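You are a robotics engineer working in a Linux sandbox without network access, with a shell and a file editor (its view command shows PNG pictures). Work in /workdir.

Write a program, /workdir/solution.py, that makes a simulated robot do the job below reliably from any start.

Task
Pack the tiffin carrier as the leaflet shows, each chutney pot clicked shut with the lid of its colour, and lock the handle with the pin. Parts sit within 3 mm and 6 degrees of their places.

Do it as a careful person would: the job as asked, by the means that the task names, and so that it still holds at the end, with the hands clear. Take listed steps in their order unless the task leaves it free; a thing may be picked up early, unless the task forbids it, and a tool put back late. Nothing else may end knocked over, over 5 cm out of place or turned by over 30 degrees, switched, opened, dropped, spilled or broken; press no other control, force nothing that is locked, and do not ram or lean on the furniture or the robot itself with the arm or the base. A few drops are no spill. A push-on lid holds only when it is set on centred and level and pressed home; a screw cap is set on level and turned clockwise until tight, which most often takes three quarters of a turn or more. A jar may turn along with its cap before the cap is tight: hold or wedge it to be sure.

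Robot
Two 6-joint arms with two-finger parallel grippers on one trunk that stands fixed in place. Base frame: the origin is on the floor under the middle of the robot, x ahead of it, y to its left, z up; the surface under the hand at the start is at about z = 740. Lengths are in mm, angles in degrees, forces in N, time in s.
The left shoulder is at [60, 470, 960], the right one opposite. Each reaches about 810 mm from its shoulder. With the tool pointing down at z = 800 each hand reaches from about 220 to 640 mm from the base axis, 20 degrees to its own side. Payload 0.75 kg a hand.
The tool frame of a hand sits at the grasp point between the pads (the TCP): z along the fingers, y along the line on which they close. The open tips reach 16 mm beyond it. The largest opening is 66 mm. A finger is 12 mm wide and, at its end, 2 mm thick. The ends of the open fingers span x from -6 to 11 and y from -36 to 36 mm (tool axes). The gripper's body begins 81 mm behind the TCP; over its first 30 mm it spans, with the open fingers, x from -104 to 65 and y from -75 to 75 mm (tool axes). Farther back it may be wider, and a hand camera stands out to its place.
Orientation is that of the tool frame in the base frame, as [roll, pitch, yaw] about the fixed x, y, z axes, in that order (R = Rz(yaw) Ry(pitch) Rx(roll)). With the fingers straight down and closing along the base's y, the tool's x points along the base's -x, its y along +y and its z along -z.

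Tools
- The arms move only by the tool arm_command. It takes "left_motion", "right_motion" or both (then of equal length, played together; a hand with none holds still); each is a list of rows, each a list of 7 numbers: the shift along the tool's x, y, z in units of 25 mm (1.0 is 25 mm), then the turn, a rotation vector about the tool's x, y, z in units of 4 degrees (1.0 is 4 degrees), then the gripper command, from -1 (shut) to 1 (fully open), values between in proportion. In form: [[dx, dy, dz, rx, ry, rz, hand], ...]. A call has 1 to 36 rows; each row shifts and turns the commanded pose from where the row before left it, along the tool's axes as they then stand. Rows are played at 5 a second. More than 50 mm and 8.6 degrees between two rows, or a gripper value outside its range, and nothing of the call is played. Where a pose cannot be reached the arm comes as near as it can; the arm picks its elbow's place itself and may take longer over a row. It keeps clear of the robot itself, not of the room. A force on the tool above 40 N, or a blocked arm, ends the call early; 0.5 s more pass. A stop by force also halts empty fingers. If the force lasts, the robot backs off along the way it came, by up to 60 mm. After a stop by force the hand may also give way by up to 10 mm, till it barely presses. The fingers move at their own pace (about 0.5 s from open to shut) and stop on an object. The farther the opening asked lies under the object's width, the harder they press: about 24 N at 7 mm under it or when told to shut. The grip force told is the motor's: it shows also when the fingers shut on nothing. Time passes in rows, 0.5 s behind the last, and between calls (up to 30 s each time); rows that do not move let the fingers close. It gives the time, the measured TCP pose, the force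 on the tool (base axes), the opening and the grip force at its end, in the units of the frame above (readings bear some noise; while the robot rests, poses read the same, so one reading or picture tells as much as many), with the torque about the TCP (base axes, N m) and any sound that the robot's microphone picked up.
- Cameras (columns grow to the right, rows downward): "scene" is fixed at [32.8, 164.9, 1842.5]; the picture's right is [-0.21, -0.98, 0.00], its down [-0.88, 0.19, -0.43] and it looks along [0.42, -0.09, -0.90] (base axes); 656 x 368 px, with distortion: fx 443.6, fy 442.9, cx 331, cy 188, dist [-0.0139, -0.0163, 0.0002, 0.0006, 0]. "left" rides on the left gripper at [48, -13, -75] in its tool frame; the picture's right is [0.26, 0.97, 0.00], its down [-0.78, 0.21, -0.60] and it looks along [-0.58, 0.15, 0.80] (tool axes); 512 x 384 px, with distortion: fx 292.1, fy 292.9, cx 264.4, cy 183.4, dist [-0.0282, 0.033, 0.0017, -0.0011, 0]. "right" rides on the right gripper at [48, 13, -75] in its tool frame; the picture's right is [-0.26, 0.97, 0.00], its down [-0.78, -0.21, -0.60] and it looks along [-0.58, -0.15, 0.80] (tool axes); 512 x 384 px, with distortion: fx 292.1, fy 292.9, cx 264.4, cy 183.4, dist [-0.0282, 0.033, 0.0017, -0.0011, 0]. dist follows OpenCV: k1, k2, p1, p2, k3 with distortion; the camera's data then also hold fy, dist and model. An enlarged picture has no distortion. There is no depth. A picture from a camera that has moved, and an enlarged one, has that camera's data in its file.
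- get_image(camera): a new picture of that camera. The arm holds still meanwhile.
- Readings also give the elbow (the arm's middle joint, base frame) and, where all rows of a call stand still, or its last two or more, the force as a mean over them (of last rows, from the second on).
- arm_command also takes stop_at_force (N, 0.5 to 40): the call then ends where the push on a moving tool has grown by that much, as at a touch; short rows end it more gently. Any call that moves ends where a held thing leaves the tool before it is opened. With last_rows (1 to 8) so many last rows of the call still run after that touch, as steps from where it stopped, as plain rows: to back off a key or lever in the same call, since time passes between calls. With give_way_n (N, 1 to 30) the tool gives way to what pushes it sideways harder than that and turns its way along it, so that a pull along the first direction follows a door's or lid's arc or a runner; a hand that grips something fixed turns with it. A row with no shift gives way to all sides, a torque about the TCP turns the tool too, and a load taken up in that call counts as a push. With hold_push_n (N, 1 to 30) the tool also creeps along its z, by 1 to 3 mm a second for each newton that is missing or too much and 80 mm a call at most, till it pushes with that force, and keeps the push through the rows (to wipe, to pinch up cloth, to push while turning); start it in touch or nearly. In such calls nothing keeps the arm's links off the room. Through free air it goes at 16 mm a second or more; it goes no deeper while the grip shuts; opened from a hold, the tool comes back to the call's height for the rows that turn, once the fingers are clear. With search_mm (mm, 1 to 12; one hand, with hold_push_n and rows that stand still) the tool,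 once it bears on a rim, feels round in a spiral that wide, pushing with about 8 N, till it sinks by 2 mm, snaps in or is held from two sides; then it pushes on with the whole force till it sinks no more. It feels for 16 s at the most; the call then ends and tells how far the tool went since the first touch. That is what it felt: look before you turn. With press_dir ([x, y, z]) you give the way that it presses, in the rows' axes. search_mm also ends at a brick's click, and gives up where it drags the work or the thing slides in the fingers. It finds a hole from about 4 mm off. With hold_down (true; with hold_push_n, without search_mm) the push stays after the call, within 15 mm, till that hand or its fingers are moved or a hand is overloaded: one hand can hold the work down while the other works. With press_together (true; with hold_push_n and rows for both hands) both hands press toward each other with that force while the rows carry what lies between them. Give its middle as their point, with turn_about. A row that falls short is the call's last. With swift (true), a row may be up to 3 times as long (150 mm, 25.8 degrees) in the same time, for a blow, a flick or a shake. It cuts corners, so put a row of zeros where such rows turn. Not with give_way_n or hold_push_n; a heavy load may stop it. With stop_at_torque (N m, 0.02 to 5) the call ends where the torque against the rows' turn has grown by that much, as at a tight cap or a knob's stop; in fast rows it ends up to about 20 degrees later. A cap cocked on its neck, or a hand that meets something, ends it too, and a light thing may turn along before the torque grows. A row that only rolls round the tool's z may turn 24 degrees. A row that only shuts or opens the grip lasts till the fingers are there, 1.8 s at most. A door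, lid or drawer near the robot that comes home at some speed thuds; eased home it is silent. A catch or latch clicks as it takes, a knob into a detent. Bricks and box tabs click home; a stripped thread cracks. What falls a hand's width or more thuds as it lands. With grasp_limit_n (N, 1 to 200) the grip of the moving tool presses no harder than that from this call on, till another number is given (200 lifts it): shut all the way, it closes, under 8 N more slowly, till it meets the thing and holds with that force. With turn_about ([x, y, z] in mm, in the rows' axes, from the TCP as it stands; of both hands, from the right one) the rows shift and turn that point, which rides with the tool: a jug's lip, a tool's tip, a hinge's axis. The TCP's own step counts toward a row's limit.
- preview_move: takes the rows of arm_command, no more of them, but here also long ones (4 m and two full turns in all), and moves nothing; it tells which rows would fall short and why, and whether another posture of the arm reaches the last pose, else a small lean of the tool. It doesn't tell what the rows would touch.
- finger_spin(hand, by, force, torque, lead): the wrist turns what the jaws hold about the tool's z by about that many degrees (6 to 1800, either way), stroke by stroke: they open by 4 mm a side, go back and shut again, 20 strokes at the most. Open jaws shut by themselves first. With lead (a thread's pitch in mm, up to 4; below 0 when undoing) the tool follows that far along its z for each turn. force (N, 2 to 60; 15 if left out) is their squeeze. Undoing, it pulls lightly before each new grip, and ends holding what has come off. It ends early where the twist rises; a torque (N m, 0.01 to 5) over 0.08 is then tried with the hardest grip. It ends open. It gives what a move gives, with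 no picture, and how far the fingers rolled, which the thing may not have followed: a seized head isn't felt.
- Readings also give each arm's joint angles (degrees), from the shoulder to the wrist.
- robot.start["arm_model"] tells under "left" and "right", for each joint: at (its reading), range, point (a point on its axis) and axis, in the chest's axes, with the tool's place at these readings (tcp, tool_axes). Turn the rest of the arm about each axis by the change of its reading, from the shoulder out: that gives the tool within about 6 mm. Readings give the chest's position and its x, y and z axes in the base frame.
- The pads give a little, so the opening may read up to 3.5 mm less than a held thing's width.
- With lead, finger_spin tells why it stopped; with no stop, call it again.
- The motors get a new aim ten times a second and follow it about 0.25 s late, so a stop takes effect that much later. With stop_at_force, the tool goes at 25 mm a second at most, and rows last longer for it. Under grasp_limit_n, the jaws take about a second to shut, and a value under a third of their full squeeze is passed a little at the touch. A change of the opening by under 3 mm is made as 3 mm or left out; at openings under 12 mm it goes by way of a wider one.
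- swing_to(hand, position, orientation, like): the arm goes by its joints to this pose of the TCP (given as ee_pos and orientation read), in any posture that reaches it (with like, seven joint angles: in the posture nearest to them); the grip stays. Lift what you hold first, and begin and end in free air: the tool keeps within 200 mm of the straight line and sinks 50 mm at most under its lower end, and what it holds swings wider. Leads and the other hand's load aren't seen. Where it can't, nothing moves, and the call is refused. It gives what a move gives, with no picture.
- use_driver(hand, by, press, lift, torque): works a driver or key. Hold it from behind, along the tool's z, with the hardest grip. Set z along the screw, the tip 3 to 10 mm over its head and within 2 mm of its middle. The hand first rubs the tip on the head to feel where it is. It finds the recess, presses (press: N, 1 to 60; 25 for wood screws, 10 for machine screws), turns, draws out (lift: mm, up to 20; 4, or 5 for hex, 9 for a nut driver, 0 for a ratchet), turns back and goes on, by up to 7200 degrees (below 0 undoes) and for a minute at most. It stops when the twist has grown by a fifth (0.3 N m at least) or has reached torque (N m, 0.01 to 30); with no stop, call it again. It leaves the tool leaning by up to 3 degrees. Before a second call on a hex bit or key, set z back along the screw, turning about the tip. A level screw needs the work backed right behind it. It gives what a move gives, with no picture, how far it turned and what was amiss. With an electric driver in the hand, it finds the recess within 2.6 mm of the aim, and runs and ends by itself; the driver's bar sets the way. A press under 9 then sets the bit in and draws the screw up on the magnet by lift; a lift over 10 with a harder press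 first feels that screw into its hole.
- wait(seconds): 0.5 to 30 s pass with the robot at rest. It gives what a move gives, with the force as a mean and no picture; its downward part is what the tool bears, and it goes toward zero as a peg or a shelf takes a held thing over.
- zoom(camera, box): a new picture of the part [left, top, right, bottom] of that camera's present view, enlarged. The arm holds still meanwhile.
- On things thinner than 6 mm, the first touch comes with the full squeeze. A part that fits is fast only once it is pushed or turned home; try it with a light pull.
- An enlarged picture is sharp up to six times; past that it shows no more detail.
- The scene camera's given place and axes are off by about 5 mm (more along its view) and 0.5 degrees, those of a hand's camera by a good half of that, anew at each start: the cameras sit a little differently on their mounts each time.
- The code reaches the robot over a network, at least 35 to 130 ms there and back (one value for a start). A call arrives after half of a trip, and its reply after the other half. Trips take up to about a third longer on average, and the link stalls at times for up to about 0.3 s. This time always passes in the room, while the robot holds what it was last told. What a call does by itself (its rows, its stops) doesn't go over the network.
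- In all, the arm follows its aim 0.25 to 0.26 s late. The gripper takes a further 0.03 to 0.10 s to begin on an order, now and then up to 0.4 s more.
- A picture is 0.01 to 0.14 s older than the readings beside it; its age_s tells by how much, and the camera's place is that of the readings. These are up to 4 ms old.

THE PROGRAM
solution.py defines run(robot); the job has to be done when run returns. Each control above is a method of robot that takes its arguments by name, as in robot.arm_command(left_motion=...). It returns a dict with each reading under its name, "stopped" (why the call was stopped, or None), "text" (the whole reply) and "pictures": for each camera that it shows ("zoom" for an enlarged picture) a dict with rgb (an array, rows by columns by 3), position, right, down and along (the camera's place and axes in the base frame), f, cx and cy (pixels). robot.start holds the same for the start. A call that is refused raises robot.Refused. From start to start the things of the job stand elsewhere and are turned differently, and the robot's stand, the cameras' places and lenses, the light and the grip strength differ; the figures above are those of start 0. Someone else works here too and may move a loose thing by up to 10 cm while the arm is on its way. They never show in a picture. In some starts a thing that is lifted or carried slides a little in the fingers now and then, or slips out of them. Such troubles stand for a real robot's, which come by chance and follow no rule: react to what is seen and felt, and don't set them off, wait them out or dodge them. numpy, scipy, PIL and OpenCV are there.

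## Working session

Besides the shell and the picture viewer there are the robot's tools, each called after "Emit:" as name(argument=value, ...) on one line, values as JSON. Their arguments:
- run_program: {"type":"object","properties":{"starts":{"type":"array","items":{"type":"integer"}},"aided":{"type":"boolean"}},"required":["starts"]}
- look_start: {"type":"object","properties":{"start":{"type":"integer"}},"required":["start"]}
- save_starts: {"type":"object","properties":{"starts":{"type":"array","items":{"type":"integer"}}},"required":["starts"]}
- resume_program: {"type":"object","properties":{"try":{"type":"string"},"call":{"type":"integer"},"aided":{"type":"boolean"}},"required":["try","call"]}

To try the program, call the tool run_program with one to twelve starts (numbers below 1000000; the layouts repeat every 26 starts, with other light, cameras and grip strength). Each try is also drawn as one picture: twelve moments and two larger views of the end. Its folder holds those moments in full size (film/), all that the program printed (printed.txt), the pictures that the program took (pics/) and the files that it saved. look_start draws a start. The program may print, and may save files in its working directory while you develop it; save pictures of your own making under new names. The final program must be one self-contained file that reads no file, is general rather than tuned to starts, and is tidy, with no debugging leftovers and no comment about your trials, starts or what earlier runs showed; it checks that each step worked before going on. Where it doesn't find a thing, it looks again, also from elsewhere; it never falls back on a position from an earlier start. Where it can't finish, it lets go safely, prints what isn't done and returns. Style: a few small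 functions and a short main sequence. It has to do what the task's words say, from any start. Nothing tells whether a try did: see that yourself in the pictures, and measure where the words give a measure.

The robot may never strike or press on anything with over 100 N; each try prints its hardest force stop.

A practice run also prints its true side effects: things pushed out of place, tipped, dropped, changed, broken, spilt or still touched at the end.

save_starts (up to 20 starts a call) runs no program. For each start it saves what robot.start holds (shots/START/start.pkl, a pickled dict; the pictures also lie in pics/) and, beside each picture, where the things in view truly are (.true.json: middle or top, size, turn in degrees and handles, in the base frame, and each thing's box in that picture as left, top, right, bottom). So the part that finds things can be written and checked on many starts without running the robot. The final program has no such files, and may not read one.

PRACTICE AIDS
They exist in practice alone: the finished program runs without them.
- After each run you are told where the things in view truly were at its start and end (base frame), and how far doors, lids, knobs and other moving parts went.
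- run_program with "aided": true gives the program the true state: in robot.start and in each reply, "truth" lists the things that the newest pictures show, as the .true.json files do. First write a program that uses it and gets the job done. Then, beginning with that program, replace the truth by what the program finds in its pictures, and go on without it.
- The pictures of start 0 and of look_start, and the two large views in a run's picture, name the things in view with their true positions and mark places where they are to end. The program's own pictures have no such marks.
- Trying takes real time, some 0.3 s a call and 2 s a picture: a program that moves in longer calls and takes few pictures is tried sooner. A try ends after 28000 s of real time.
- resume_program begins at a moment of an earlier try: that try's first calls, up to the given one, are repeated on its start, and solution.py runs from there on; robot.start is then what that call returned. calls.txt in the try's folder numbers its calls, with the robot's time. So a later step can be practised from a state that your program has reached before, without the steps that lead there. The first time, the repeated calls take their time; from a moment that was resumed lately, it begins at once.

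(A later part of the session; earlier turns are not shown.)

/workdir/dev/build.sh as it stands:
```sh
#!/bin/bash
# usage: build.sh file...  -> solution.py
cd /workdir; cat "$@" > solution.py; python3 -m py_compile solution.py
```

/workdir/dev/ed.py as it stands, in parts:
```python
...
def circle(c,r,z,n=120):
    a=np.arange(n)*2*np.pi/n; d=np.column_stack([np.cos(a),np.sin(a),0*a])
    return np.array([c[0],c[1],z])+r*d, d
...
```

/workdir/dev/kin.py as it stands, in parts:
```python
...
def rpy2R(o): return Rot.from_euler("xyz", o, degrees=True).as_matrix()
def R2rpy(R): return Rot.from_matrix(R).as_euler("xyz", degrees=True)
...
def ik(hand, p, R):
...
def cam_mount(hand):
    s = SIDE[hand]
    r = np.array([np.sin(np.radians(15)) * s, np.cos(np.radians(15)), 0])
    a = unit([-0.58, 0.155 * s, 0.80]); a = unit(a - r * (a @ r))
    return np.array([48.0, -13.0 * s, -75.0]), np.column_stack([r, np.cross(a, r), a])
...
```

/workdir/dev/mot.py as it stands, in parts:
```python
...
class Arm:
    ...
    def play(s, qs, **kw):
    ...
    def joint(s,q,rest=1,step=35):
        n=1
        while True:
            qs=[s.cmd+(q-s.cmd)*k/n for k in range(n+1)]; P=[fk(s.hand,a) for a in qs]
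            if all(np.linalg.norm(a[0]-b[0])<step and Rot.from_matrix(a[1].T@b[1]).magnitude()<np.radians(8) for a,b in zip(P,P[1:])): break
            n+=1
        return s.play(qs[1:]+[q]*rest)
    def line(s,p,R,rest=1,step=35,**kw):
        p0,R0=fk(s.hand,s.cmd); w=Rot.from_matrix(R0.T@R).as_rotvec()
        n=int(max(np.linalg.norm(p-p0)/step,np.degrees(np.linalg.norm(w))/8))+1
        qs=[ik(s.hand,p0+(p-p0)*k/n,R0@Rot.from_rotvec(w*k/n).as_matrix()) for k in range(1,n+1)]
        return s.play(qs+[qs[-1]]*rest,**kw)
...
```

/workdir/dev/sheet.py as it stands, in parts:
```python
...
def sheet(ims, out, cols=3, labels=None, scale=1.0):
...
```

```bash
cd /workdir && cat > tmp/t.py <<'EOF'
import sys,pickle; sys.path.insert(0,'dev')
from kin import *
np.set_printoptions(linewidth=200,suppress=True,precision=2)
for run in ('runs/005_start0','runs/005_start7'):
    T=pickle.load(open(run+'/trace.pkl','rb'))
    prev=None; D=[];S=[]
    for i,(c,qj,q,F,M) in enumerate(T):
        if prev is not None:
            if i<34 and run[-1]=='0': print(np.degrees(c).astype(int),'mv',np.round(np.degrees(c-prev)).astype(int),'err',np.degrees(q-c),np.degrees(qj-q),F)
            D.append(np.degrees(q-c)); S.append(np.degrees(c-prev))
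        prev=c
    D=np.array(D);S=np.array(S)
    for j in range(6):
        print(j,'pos',D[S[:,j]>2,j].mean().round(2),D[S[:,j]>2,j].std().round(2),'neg',D[S[:,j]<-2,j].mean().round(2),D[S[:,j]<-2,j].std().round(2))
L=pickle.load(open('runs/005_start0/log.pkl','rb'))
for e in L[:20]:
    p=np.array(e['r']['left_ee_pos']); R=rpy2R(e['r']['left_orientation']); c=e['pic']
    print(e['tag'],R.T@(c['position']-p),np.degrees(Rot.from_matrix(cam_mount('left')[1].T@R.T@np.column_stack([c['right'],c['down'],c['along']])).as_rotvec()),np.degrees(ik('left',p,R)).astype(int))
EOF
python3 tmp/t.py
```

```text
[-57   4 100  28 106  -3] mv [-66 -21  24  42  -4 -56] err [ 0.22  0.64 -0.46 -0.38  0.07  0.35] [-0.02  0.02  0.01 -0.    0.04  0.08] [3.5, -6.4, -0.3]
[ 21   7 101 -31  95   6] mv [ 79   4   1 -60 -11  10] err [ 0.23 -0.09  0.25 -0.52  0.15  0.44] [ 0.03  0.01 -0.05  0.07  0.07  0.04] [-0.5, -2.1, 1.6]
[ -35   38   55   -6   89 -113] mv [ -56   31  -46   25   -5 -120] err [-0.05  0.1  -0.55 -0.5   0.56  0.39] [-0.01  0.01  0.02 -0.04  0.02  0.02] [-9.3, 6.8, -2.1]
[ 31 -12 131 -23  50 131] mv [ 66 -51  76 -18 -39 245] err [ 0.    1.01  0.31 -1.04  0.09  0.54] [-0.01  0.05 -0.07  0.01  0.12  0.02] [5.0, 2.2, -0.4]
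[ 9 21 83 -7 79 97] mv [-21  34 -48  16  28 -33] err [ 0.02 -0.12  0.8  -0.94 -0.28  0.51] [-0.03  0.01  0.11  0.02 -0.12  0.02] [-6.9, -1.6, -1.5]
[-49 -15 118  23  81 -15] mv [ -59  -37   34   31    2 -113] err [ 0.07  0.23 -0.01 -0.43 -0.52  0.12] [-0.    0.06 -0.04 -0.06  0.11  0.09] [4.7, -3.8, -0.4]
[-12  12  94   8  68  85] mv [ 37  27 -23 -15 -12 101] err [ 0.25 -0.17  0.25 -0.8  -0.05  0.42] [-0.09 -0.04  0.03  0.07 -0.01 -0.12] [-6.4, 1.9, -0.4]
[-51   0 117  37  77   1] mv [-39 -13  23  29   9 -85] err [-0.04  0.3  -0.32 -0.33 -0.08  0.17] [ 0.07 -0.01 -0.01 -0.01 -0.03  0.03] [4.1, -4.3, -1.3]
[-21  40  48  11 109  41] mv [ 30  41 -70 -26  32  40] err [ 0.47 -0.61  1.02 -0.45 -0.53 -0.08] [-0.02  0.05 -0.1   0.    0.12  0.05] [-11.1, 4.9, -3.7]
[-17  40  48  11 109  41] mv [4 0 0 0 0 0] err [ 0.47 -0.58  1.01 -0.73 -0.55  0.12] [-0.02  0.02 -0.08 -0.02  0.14  0.05] [-5.2, 2.2, 0.7]
[-21  40  48  11 109  41] mv [-4  0  0  0  0  0] err [ 0.01 -0.55  0.85 -0.78 -0.4  -0.03] [-0.06 -0.02 -0.02  0.03 -0.01  0.1 ] [-9.1, 3.5, -1.7]
[-25  40  48  11 109  41] mv [-4  0  0  0  0  0] err [ 0.01 -0.49  0.66 -0.72 -0.32 -0.08] [-0.06  0.02 -0.03  0.07  0.01  0.05] [-8.5, 3.9, -2.4]
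[-21  40  48  11 109  41] mv [4 0 0 0 0 0] err [ 0.29 -0.41  1.13 -0.58 -0.47  0.01] [-0.04  0.04 -0.01  0.03  0.06 -0.04] [3.6, -1.4, 1.7]
[-21  40  48  15 109  41] mv [0 0 0 4 0 0] err [ 0.27 -0.48  1.2  -0.9  -0.52 -0.2 ] [-0.02  0.02 -0.07  0.05  0.11  0.07] [-8.0, 3.4, -2.5]
[-21  40  48  11 109  41] mv [ 0  0  0 -4  0  0] err [ 0.24 -0.36  0.4  -0.6  -0.14  0.1 ] [ 0.01 -0.   -0.07  0.05  0.03  0.07] [1.4, -0.1, 1.1]
[-21  40  48   7 109  41] mv [ 0  0  0 -4  0  0] err [ 0.25 -0.39  0.25 -0.58 -0.11  0.1 ] [ 0.    0.03 -0.13  0.03  0.1   0.07] [-7.7, 3.0, -1.6]
[-21  40  48  11 109  41] mv [0 0 0 4 0 0] err [ 0.21 -0.14 -0.15 -0.77  0.2  -0.01] [ 0.04 -0.02 -0.03  0.02 -0.01  0.08] [-11.7, 5.0, -2.0]
[-21  40  48  11 113  41] mv [0 0 0 0 4 0] err [ 0.22 -0.14 -0.13 -0.83 -0.42  0.04] [ 0.03  0.08 -0.15  0.08  0.12  0.03] [-0.7, 0.5, 0.4]
[-21  40  48  11 109  41] mv [ 0  0  0  0 -4  0] err [ 0.23  0.1  -0.47 -0.76  0.27  0.03] [ 0.02 -0.06 -0.01  0.11  0.02  0.04] [-4.2, 1.5, 0.4]
[-21  40  48  11 105  41] mv [ 0  0  0  0 -4  0] err [ 0.23  0.04 -0.32 -0.6   0.59  0.16] [ 0.02  0.09 -0.15 -0.05  0.11  0.01] [-5.6, 1.4, -0.7]
[-21  40  48  11 109  41] mv [0 0 0 0 4 0] err [ 0.23  0.08 -0.36 -0.72  0.03  0.13] [-0.08  0.06 -0.12  0.07  0.06  0.04] [-7.1, 2.4, -1.1]
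[-21  40  48  11 109  45] mv [0 0 0 0 0 4] err [ 0.21  0.1  -0.4  -0.68  0.13  0.06] [-0.06  0.04 -0.07  0.03  0.06  0.01] [-5.7, 2.1, -0.4]
[-21  40  48  11 109  41] mv [ 0  0  0  0  0 -4] err [ 0.2   0.18 -0.25 -0.68 -0.2   0.25] [-0.05 -0.04  0.08  0.03  0.1   0.02] [4.8, -1.4, 2.2]
[-21  40  48  11 109  37] mv [ 0  0  0  0  0 -4] err [ 0.19  0.22 -0.38 -0.64  0.25  0.34] [-0.04  0.02 -0.09 -0.01  0.05  0.13] [-11.8, 4.8, -1.5]
[-21  40  48  11 109  41] mv [0 0 0 0 0 4] err [ 0.21  0.2  -0.15 -0.65 -0.12 -0.04] [-0.06  0.04 -0.13  0.1   0.12  0.01] [5.4, -2.1, 3.3]
[-31  14  96  22  81  63] mv [-10 -27  48  11 -28  22] err [ 0.26  0.62 -0.07 -0.75 -0.1   0.08] [-0.   -0.02  0.01  0.07 -0.03  0.06] [6.1, -4.3, -1.1]
[ 23  19  66 -11  97 105] mv [ 56   6 -30 -34  16  42] err [ 0.51 -0.09  1.29 -0.79 -0.5   0.41] [ 0.04  0.05 -0.06  0.06 -0.02  0.13] [-2.7, -2.2, -1.2]
[  2  12  94 -42  66 -70] mv [ -21   -8   28  -31  -31 -175] err [ 0.34  1.05 -0.01 -0.47  0.5   0.56] [ 0.04 -0.03 -0.04  0.05  0.02  0.03] [9.1, 1.4, -0.5]
[ 13   1 105   1  66  93] mv [ 10 -11  11  44   0 163] err [ 0.3   0.83  0.4  -1.16 -0.12  0.44] [ 0.05 -0.05 -0.02  0.05 -0.01  0.08] [7.9, 1.7, 0.1]
[  9 -26 129  -3  59  79] mv [ -4 -28  24  -5  -7 -14] err [ 1.54  0.64  0.05 -1.62 -0.05  1.96] [-0.04 -0.02 -0.02  0.03  0.01  0.08] [4.8, 1.6, 2.0]
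[ 15  10  95  -3  75 100] mv [  6  37 -34   0  16  20] err [ 0.13 -0.33  1.45 -1.06 -0.84  0.57] [-0.05 -0.02  0.01  0.05 -0.08 -0.  ] [-6.0, -1.7, -2.4]
[-20  -7  99  10  92  25] mv [-36 -18   4  14  17 -75] err [ 0.63  0.5  -0.05 -0.83 -0.29  0.76] [-0.06 -0.07  0.06 -0.01  0.08 -0.01] [6.8, -1.6, 1.0]
[ -33   23   79    6   76 -112] mv [ -13   30  -20   -4  -16 -138] err [ 0.24 -0.85  0.72 -0.34  0.08  0.25] [ 0.07 -0.02  0.07 -0.08 -0.09  0.05] [-6.0, 3.7, -1.7]
0 pos 0.4 0.27 neg 0.36 0.37
1 pos -0.38 0.33 neg 0.44 0.47
2 pos 0.07 0.24 neg 0.71 0.45
3 pos -0.85 0.36 neg -0.63 0.3
4 pos -0.25 0.31 neg 0.19 0.32
5 pos 0.31 0.29 neg 0.55 0.39
0 pos 0.31 0.22 neg 0.37 0.27
1 pos -0.19 0.42 neg 0.65 0.41
2 pos -0.15 0.16 neg 0.32 0.32
3 pos -0.76 0.35 neg -0.49 0.27
4 pos -0.04 0.21 neg 0.31 0.37
5 pos 0.23 0.34 neg 0.57 0.33
v0 [ 48.24 -13.82 -75.06] [ 0.35 -0.1   0.1 ] [  8  25  76 -14 110  53]
v1 [ 48.84 -12.94 -75.47] [ 0.29 -0.15  0.23] [-57   4  99  28 106  -2]
v2 [ 49.03 -13.54 -75.09] [0.33 0.02 0.16] [ 21   7 101 -32  95   7]
v3 [ 48.94 -12.13 -75.43] [0.2  0.03 0.15] [ -35   38   54   -6   90 -113]
v4 [ 47.77 -12.67 -75.54] [ 0.28 -0.18  0.04] [ 31 -11 131 -24  50 131]
v5 [ 47.34 -13.64 -75.36] [ 0.24 -0.12  0.07] [ 9 21 84 -8 78 98]
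v6 [ 48.4  -12.85 -75.75] [ 0.43 -0.13  0.16] [-49 -15 118  23  80 -15]
v7 [ 47.8  -13.17 -75.66] [ 0.31 -0.13  0.07] [-12  11  94   7  68  86]
v8 [ 48.57 -12.61 -75.51] [ 0.3  -0.15  0.1 ] [-51   0 117  37  77   1]
v9 [ 48.29 -13.51 -75.61] [ 0.38 -0.19  0.13] [-21  40  49  11 108  41]
b0+1 [ 48.47 -13.53 -75.45] [ 0.34 -0.15  0.17] [-21  40  48  10 108  41]
b0-1 [ 48.5  -13.55 -75.72] [ 0.34 -0.16  0.05] [-21  40  49  11 108  41]
b3+1 [ 48.38 -13.26 -75.48] [ 0.34 -0.13  0.16] [-21  40  48  11 109  41]
b3-1 [ 48.42 -13.4  -75.58] [ 0.32 -0.18  0.15] [-21  40  47  10 109  41]
b4+1 [ 48.63 -13.67 -75.7 ] [ 0.38 -0.12  0.16] [-21  40  47  10 109  41]
b4-1 [ 48.35 -13.4  -75.77] [ 0.38 -0.13  0.14] [-21  40  47  11 109  41]
b5+1 [ 48.48 -13.46 -75.18] [ 0.4  -0.16  0.07] [-21  41  47  11 109  41]
b5-1 [ 48.31 -13.56 -75.71] [ 0.4  -0.15  0.09] [-21  41  47  11 109  41]
v10 [ 48.1  -13.09 -75.5 ] [ 0.26 -0.15  0.13] [-31  14  95  22  80  63]
v11 [ 47.71 -13.26 -75.22] [ 0.32 -0.2   0.07] [ 24  19  67 -12  97 105]
```

```bash
cd /workdir && cat >> dev/mot.py <<'EOF'
def sync(A,p,R):
    A.r=A.robot.swing_to(hand=A.hand,position=list(map(float,p)),orientation=list(map(float,R2rpy(R)))); A.cmd=ik(A.hand,np.array(p,float),R)
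EOF
cat > dev/x3.py <<'EOF'
def run(robot):
    rng=np.random.default_rng(1)
    L=Arm(robot,"left")
    for p,o in (([420,280,960],[180,0,150]),([500,130,980],[195,15,110])):
        sync(L,np.array(p,float),rpy2R(o)); q0=L.cmd.copy()
        for j in range(6):
            for d in list(np.arange(1,8)*0.2)+list(1.4-np.arange(1,15)*0.2)+list(-1.4+np.arange(1,8)*0.2):
                q=q0.copy(); q[j]+=np.radians(d); L.play([q])
    for k in range(60):
        q=q0+np.radians(rng.normal(0,1,6)*rng.choice([0.5,1.5,3]))*[1,.5,.5,1,1,1]
        L.play([q]); L.play([q,q]); 
    pickle.dump(L.trace,open("trace.pkl","wb"))
EOF
dev/build.sh dev/kin.py dev/mot.py dev/x3.py
```

```text
(no output)
```

Emit:
run_program(starts=[0,3])

```text
start 0: the program crashed; ended at 262 s after 349 calls; force stops 0; side effects: none; picture: runs/006_start0/film.png
truly, at the start (base frame, mm): tiffin carrier middle [545.0, 80.0, 827.0], turned -90.0 degrees; ribbed tin middle [397.0, 255.0, 764.0], turned 171.0 degrees; three well tin middle [407.0, 454.0, 764.0], turned -120.0 degrees; quartered tin middle [625.0, 411.0, 764.0], turned -175.0 degrees; cheela roll middle [712.0, -301.0, 753.0], turned -41.0 degrees; cheela roll middle [521.0, -383.0, 753.0], turned 14.0 degrees; cheela roll middle [503.0, -182.0, 761.0], turned -91.0 degrees; laddoo middle [385.0, -310.0, 764.0], turned -90.0 degrees; laddoo middle [330.0, -128.0, 756.0], turned -4.0 degrees; laddoo middle [555.0, -310.0, 764.0], turned -90.0 degrees; laddoo middle [562.0, -226.0, 764.0], turned -90.0 degrees; green chutney pot middle [493.0, -45.0, 753.0], turned 96.0 degrees; red chutney pot middle [408.0, -68.0, 753.0], turned 149.0 degrees; green chutney pot middle [317.0, -278.0, 753.0], turned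 2.0 degrees; tiffin lid middle [562.0, 246.0, 749.0], turned -87.0 degrees; carrying handle middle [410.0, 59.0, 786.0], turned -90.0 degrees
truly, at the end (base frame, mm): tiffin carrier middle [520.0, 52.0, 827.0], turned -90.0 degrees; ribbed tin middle [397.0, 255.0, 764.0], turned 171.0 degrees; three well tin middle [407.0, 454.0, 764.0], turned -120.0 degrees; quartered tin middle [625.0, 411.0, 764.0], turned -175.0 degrees; cheela roll middle [712.0, -301.0, 753.0], turned -41.0 degrees; cheela roll middle [521.0, -383.0, 753.0], turned 14.0 degrees; cheela roll middle [503.0, -182.0, 761.0], turned -91.0 degrees; laddoo middle [385.0, -310.0, 764.0], turned -90.0 degrees; laddoo middle [330.0, -128.0, 756.0], turned -4.0 degrees; laddoo middle [555.0, -310.0, 764.0], turned -90.0 degrees; laddoo middle [562.0, -226.0, 764.0], turned -90.0 degrees; green chutney pot middle [493.0, -45.0, 753.0], turned 96.0 degrees; red chutney pot middle [408.0, -68.0, 753.0], turned 149.0 degrees; green chutney pot middle [317.0, -278.0, 753.0], turned 2.0 degrees; tiffin lid middle [562.0, 246.0, 749.0], turned -87.0 degrees; carrying handle middle [410.0, 59.0, 786.0], turned -90.0 degrees
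Traceback (most recent call last):
  File "solution.py", line 115, in run
    L.play([q]); L.play([q,q]);
    ~~~~~~^^^^^
  File "solution.py", line 70, in play
    s.r=s.robot.arm_command(**{s.hand+"_motion":rows[i:i+36]},**kw)
        ~~~~~~~~~~~~~~~~~~~^^^^^^^^^^^^^^^^^^^^^^^^^^^^^^^^^^^^^^^^
Refused: row 1 steps farther than a row can; nothing moved

start 3: the program crashed; ended at 302 s after 349 calls; force stops 0; side effects: none; picture: runs/006_start3/film.png
truly, at the start (base frame, mm): tiffin carrier middle [481.0, 177.0, 827.0], turned -88.0 degrees; ribbed tin middle [364.0, 365.0, 764.0], turned -90.0 degrees; three well tin middle [335.0, 547.0, 764.0], turned -94.0 degrees; quartered tin middle [540.0, 536.0, 764.0], turned 35.0 degrees; cheela roll middle [552.0, -40.0, 753.0], turned -109.0 degrees; cheela roll middle [358.0, -109.0, 761.0], turned 170.0 degrees; cheela roll middle [301.0, -181.0, 761.0], turned -153.0 degrees; laddoo middle [332.0, -280.0, 756.0], turned 40.0 degrees; laddoo middle [588.0, -117.0, 756.0], turned 126.0 degrees; laddoo middle [505.0, -210.0, 764.0], turned -90.0 degrees; laddoo middle [637.0, -263.0, 756.0], turned -77.0 degrees; green chutney pot middle [413.0, 55.0, 753.0], turned 3.0 degrees; red chutney pot middle [478.0, 56.0, 753.0], turned 98.0 degrees; green chutney pot middle [319.0, -28.0, 753.0], turned -161.0 degrees; tiffin lid middle [507.0, 354.0, 749.0], turned -87.0 degrees; carrying handle middle [339.0, 157.0, 786.0], turned -92.0 degrees
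truly, at the end (base frame, mm): tiffin carrier middle [481.0, 177.0, 827.0], turned -88.0 degrees; ribbed tin middle [364.0, 365.0, 764.0], turned -90.0 degrees; three well tin middle [335.0, 547.0, 764.0], turned -94.0 degrees; quartered tin middle [540.0, 536.0, 764.0], turned 35.0 degrees; cheela roll middle [552.0, -40.0, 753.0], turned -109.0 degrees; cheela roll middle [358.0, -109.0, 761.0], turned 170.0 degrees; cheela roll middle [301.0, -181.0, 761.0], turned -153.0 degrees; laddoo middle [332.0, -280.0, 756.0], turned 40.0 degrees; laddoo middle [588.0, -117.0, 756.0], turned 126.0 degrees; laddoo middle [505.0, -210.0, 764.0], turned -90.0 degrees; laddoo middle [637.0, -263.0, 756.0], turned -77.0 degrees; green chutney pot middle [413.0, 55.0, 753.0], turned 3.0 degrees; red chutney pot middle [478.0, 56.0, 753.0], turned 98.0 degrees; green chutney pot middle [319.0, -28.0, 753.0], turned -161.0 degrees; tiffin lid middle [507.0, 354.0, 749.0], turned -87.0 degrees; carrying handle middle [339.0, 157.0, 786.0], turned -92.0 degrees
Traceback (most recent call last):
  File "solution.py", line 115, in run
    L.play([q]); L.play([q,q]);
    ~~~~~~^^^^^
  File "solution.py", line 70, in play
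    s.r=s.robot.arm_command(**{s.hand+"_motion":rows[i:i+36]},**kw)
        ~~~~~~~~~~~~~~~~~~~^^^^^^^^^^^^^^^^^^^^^^^^^^^^^^^^^^^^^^^^
Refused: row 1 steps farther than a row can; nothing moved
```

```bash
cd /workdir; cat > dev/plot.py <<'EOF'
import numpy as np, cv2
def plot(series,W=400,H=260,title='',line=True):
    im=np.full((H,W,3),255,np.uint8)
    xs=np.concatenate([s[0] for s in series]); ys=np.concatenate([s[1] for s in series])
    x0,x1,y0,y1=xs.min(),xs.max(),ys.min(),ys.max(); x1+=1e-9;y1+=1e-9
    f=lambda x,y:(int(40+(x-x0)/(x1-x0)*(W-50)),int(H-20-(y-y0)/(y1-y0)*(H-40)))
    cols=[(200,0,0),(0,130,0),(0,0,220),(200,120,0),(150,0,150),(0,150,150)]
    if y0<0<y1: cv2.line(im,f(x0,0),f(x1,0),(200,200,200))
    if x0<0<x1: cv2.line(im,f(0,y0),f(0,y1),(200,200,200))
    for k,(x,y) in enumerate(series):
        P=[f(a,b) for a,b in zip(x,y)]
        for a in P: cv2.circle(im,a,2,cols[k%6],-1)
        if line:
            for a,b in zip(P,P[1:]): cv2.line(im,a,b,cols[k%6])
    for t,p in ((f'{y1:.2f}',(0,22)),(f'{y0:.2f}',(0,H-22)),(f'{x0:.2f}',(35,H-5)),(f'{x1:.2f}',(W-50,H-5)),(title,(60,12))): cv2.putText(im,t,p,0,0.4,(0,0,0))
    return im
EOF
cat > tmp/t.py <<'EOF'
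import sys,pickle,glob; sys.path.insert(0,'dev')
from plot import *; from sheet import sheet
Ts=[pickle.load(open(r+'/trace.pkl','rb')) for r in sorted(glob.glob('runs/006*'))]
ims=[]
for j in range(6):
    S=[]
    for T in Ts:
        for b in (0,168):
            t=T[b+28*j:b+28*j+28]; c=np.degrees([x[0][j] for x in t]); q=np.degrees([(x[1][j]+x[2][j])/2 for x in t]); S.append((c-c[-1],q-c[-1]))
    ims.append(plot(S,title=f'joint {j}'))
for j in range(6):
    S=[]
    for T in Ts:
        t=T[336:]; c=np.degrees([x[0][j] for x in t]); q=np.degrees([(x[1][j]+x[2][j])/2 for x in t])
        S.append(((c[2::2]-q[1:-1:2]),(q-c)[2::2])); S.append(((c[2::2]-q[1:-1:2]),(q-c)[3::2]))
    ims.append(plot(S,title=f'joint {j} err vs step',line=False))
sheet(ims,'tmp/a.png',3)
EOF
python3 tmp/t.py
```

```text
Traceback (most recent call last):
  File "/workdir/tmp/t.py", line 3, in <module>
    Ts=[pickle.load(open(r+'/trace.pkl','rb')) for r in sorted(glob.glob('runs/006*'))]
                    ~~~~^^^^^^^^^^^^^^^^^^^^^
FileNotFoundError: [Errno 2] No such file or directory: 'runs/006_start0/trace.pkl'
```

View /workdir/tmp/a.png

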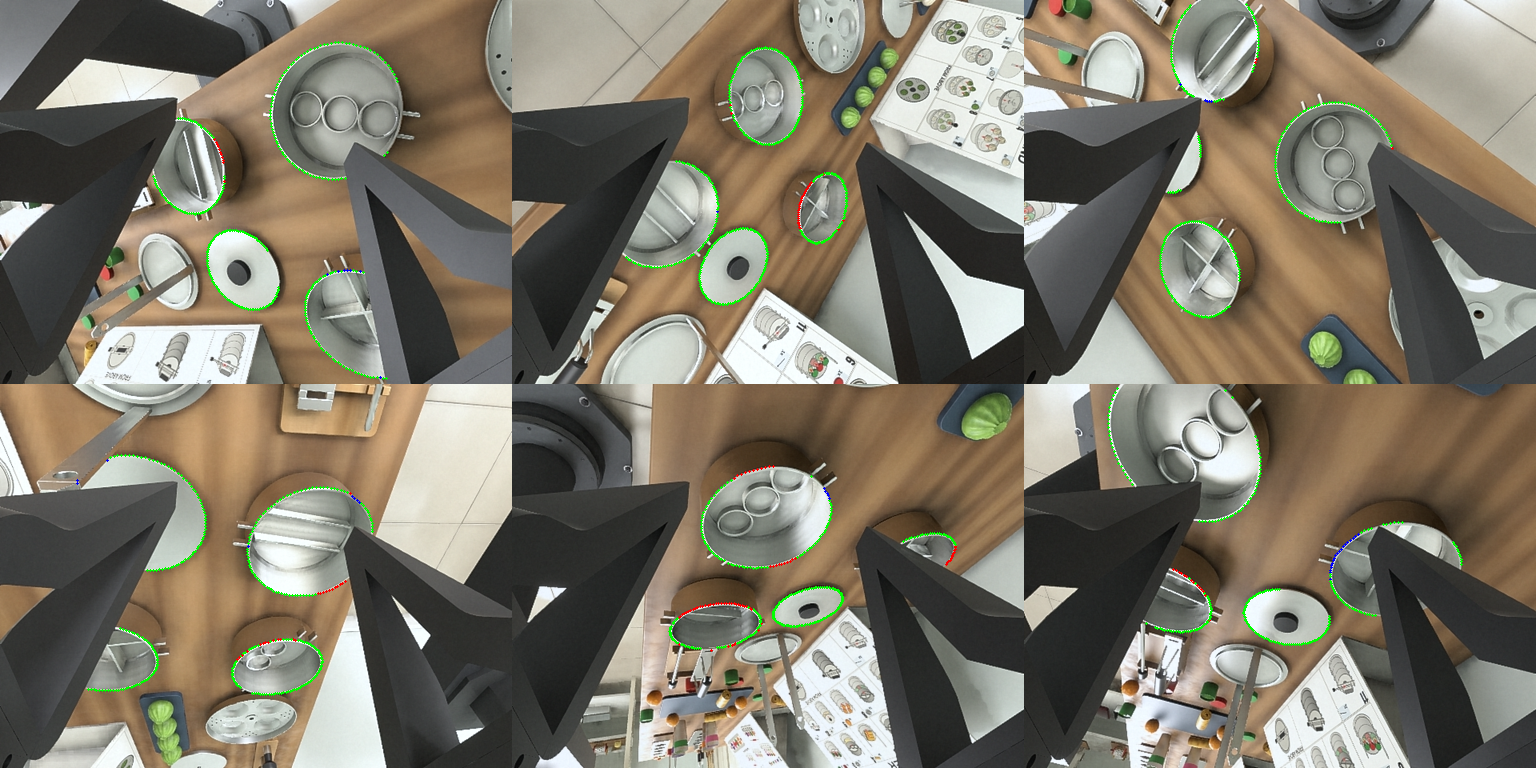

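```bash
cd /workdir && cat > dev/x3.py <<'EOF'
def run(robot):
    rng=np.random.default_rng(1)
    L=Arm(robot,"left")
    for p,o in (([420,280,960],[180,0,150]),([480,150,990],[195,15,110])):
        sync(L,np.array(p,float),rpy2R(o)); q0=L.cmd.copy()
        for j in range(6):
            for d in list(np.arange(1,8)*0.2)+list(1.4-np.arange(1,15)*0.2)+list(-1.4+np.arange(1,8)*0.2):
                q=q0.copy(); q[j]+=np.radians(d); L.play([q])
    for k in range(60):
        q=q0+np.radians(np.clip(rng.normal(0,1,6),-1.5,1.5)*rng.choice([0.5,1.0,2]))*[1,.5,.5,1,1,1]
        L.joint(q,rest=0); L.play([q,q]); 
    pickle.dump(L.trace,open("trace.pkl","wb"))
EOF
dev/build.sh dev/kin.py dev/mot.py dev/x3.py; sed -i 's/runs\/006\*/runs\/007*/' tmp/t.py
```

```text
(no output)
```

Emit:
run_program(starts=[0,3], aided=true)

```text
start 0: the program ran to its end; ended at 353 s after 458 calls; force stops 0; side effects: none; picture: runs/007_start0/film.png
truly, at the start (base frame, mm): tiffin carrier middle [545.0, 80.0, 827.0], turned -90.0 degrees; ribbed tin middle [397.0, 255.0, 764.0], turned 171.0 degrees; three well tin middle [407.0, 454.0, 764.0], turned -120.0 degrees; quartered tin middle [625.0, 411.0, 764.0], turned -175.0 degrees; cheela roll middle [712.0, -301.0, 753.0], turned -41.0 degrees; cheela roll middle [521.0, -383.0, 753.0], turned 14.0 degrees; cheela roll middle [503.0, -182.0, 761.0], turned -91.0 degrees; laddoo middle [385.0, -310.0, 764.0], turned -90.0 degrees; laddoo middle [330.0, -128.0, 756.0], turned -4.0 degrees; laddoo middle [555.0, -310.0, 764.0], turned -90.0 degrees; laddoo middle [562.0, -226.0, 764.0], turned -90.0 degrees; green chutney pot middle [493.0, -45.0, 753.0], turned 96.0 degrees; red chutney pot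 middle [408.0, -68.0, 753.0], turned 149.0 degrees; green chutney pot middle [317.0, -278.0, 753.0], turned 2.0 degrees; tiffin lid middle [562.0, 246.0, 749.0], turned -87.0 degrees; carrying handle middle [410.0, 59.0, 786.0], turned -90.0 degrees
truly, at the end (base frame, mm): tiffin carrier middle [521.0, 62.0, 827.0], turned -90.0 degrees; ribbed tin middle [397.0, 255.0, 764.0], turned 171.0 degrees; three well tin middle [407.0, 454.0, 764.0], turned -120.0 degrees; quartered tin middle [625.0, 411.0, 764.0], turned -175.0 degrees; cheela roll middle [712.0, -301.0, 753.0], turned -41.0 degrees; cheela roll middle [521.0, -383.0, 753.0], turned 14.0 degrees; cheela roll middle [503.0, -182.0, 761.0], turned -91.0 degrees; laddoo middle [385.0, -310.0, 764.0], turned -90.0 degrees; laddoo middle [330.0, -128.0, 756.0], turned -4.0 degrees; laddoo middle [555.0, -310.0, 764.0], turned -90.0 degrees; laddoo middle [562.0, -226.0, 764.0], turned -90.0 degrees; green chutney pot middle [493.0, -45.0, 753.0], turned 96.0 degrees; red chutney pot middle [408.0, -68.0, 753.0], turned 149.0 degrees; green chutney pot middle [317.0, -278.0, 753.0], turned 2.0 degrees; tiffin lid middle [562.0, 246.0, 749.0], turned -87.0 degrees; carrying handle middle [410.0, 59.0, 786.0], turned -90.0 degrees

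start 3: the program ran to its end; ended at 411 s after 458 calls; force stops 0; side effects: none; picture: runs/007_start3/film.png
truly, at the start (base frame, mm): tiffin carrier middle [481.0, 177.0, 827.0], turned -88.0 degrees; ribbed tin middle [364.0, 365.0, 764.0], turned -90.0 degrees; three well tin middle [335.0, 547.0, 764.0], turned -94.0 degrees; quartered tin middle [540.0, 536.0, 764.0], turned 35.0 degrees; cheela roll middle [552.0, -40.0, 753.0], turned -109.0 degrees; cheela roll middle [358.0, -109.0, 761.0], turned 170.0 degrees; cheela roll middle [301.0, -181.0, 761.0], turned -153.0 degrees; laddoo middle [332.0, -280.0, 756.0], turned 40.0 degrees; laddoo middle [588.0, -117.0, 756.0], turned 126.0 degrees; laddoo middle [505.0, -210.0, 764.0], turned -90.0 degrees; laddoo middle [637.0, -263.0, 756.0], turned -77.0 degrees; green chutney pot middle [413.0, 55.0, 753.0], turned 3.0 degrees; red chutney pot middle [478.0, 56.0, 753.0], turned 98.0 degrees; green chutney pot middle [319.0, -28.0, 753.0], turned -161.0 degrees; tiffin lid middle [507.0, 354.0, 749.0], turned -87.0 degrees; carrying handle middle [339.0, 157.0, 786.0], turned -92.0 degrees
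truly, at the end (base frame, mm): tiffin carrier middle [512.0, 182.0, 827.0], turned -88.0 degrees; ribbed tin middle [364.0, 365.0, 764.0], turned -90.0 degrees; three well tin middle [335.0, 547.0, 764.0], turned -94.0 degrees; quartered tin middle [540.0, 536.0, 764.0], turned 35.0 degrees; cheela roll middle [552.0, -40.0, 753.0], turned -109.0 degrees; cheela roll middle [358.0, -109.0, 761.0], turned 170.0 degrees; cheela roll middle [301.0, -181.0, 761.0], turned -153.0 degrees; laddoo middle [332.0, -280.0, 756.0], turned 40.0 degrees; laddoo middle [588.0, -117.0, 756.0], turned 126.0 degrees; laddoo middle [505.0, -210.0, 764.0], turned -90.0 degrees; laddoo middle [637.0, -263.0, 756.0], turned -77.0 degrees; green chutney pot middle [413.0, 55.0, 753.0], turned 3.0 degrees; red chutney pot middle [478.0, 56.0, 753.0], turned 98.0 degrees; green chutney pot middle [319.0, -28.0, 753.0], turned -161.0 degrees; tiffin lid middle [507.0, 354.0, 749.0], turned -87.0 degrees; carrying handle middle [339.0, 157.0, 786.0], turned -92.0 degrees
```

```bash
cd /workdir; ls runs; python3 tmp/t.py
```

```text
001_start0
003_start0
004_start0
005_start0
005_start2
005_start7
006_start0
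006_start3
007_start0
007_start3
```

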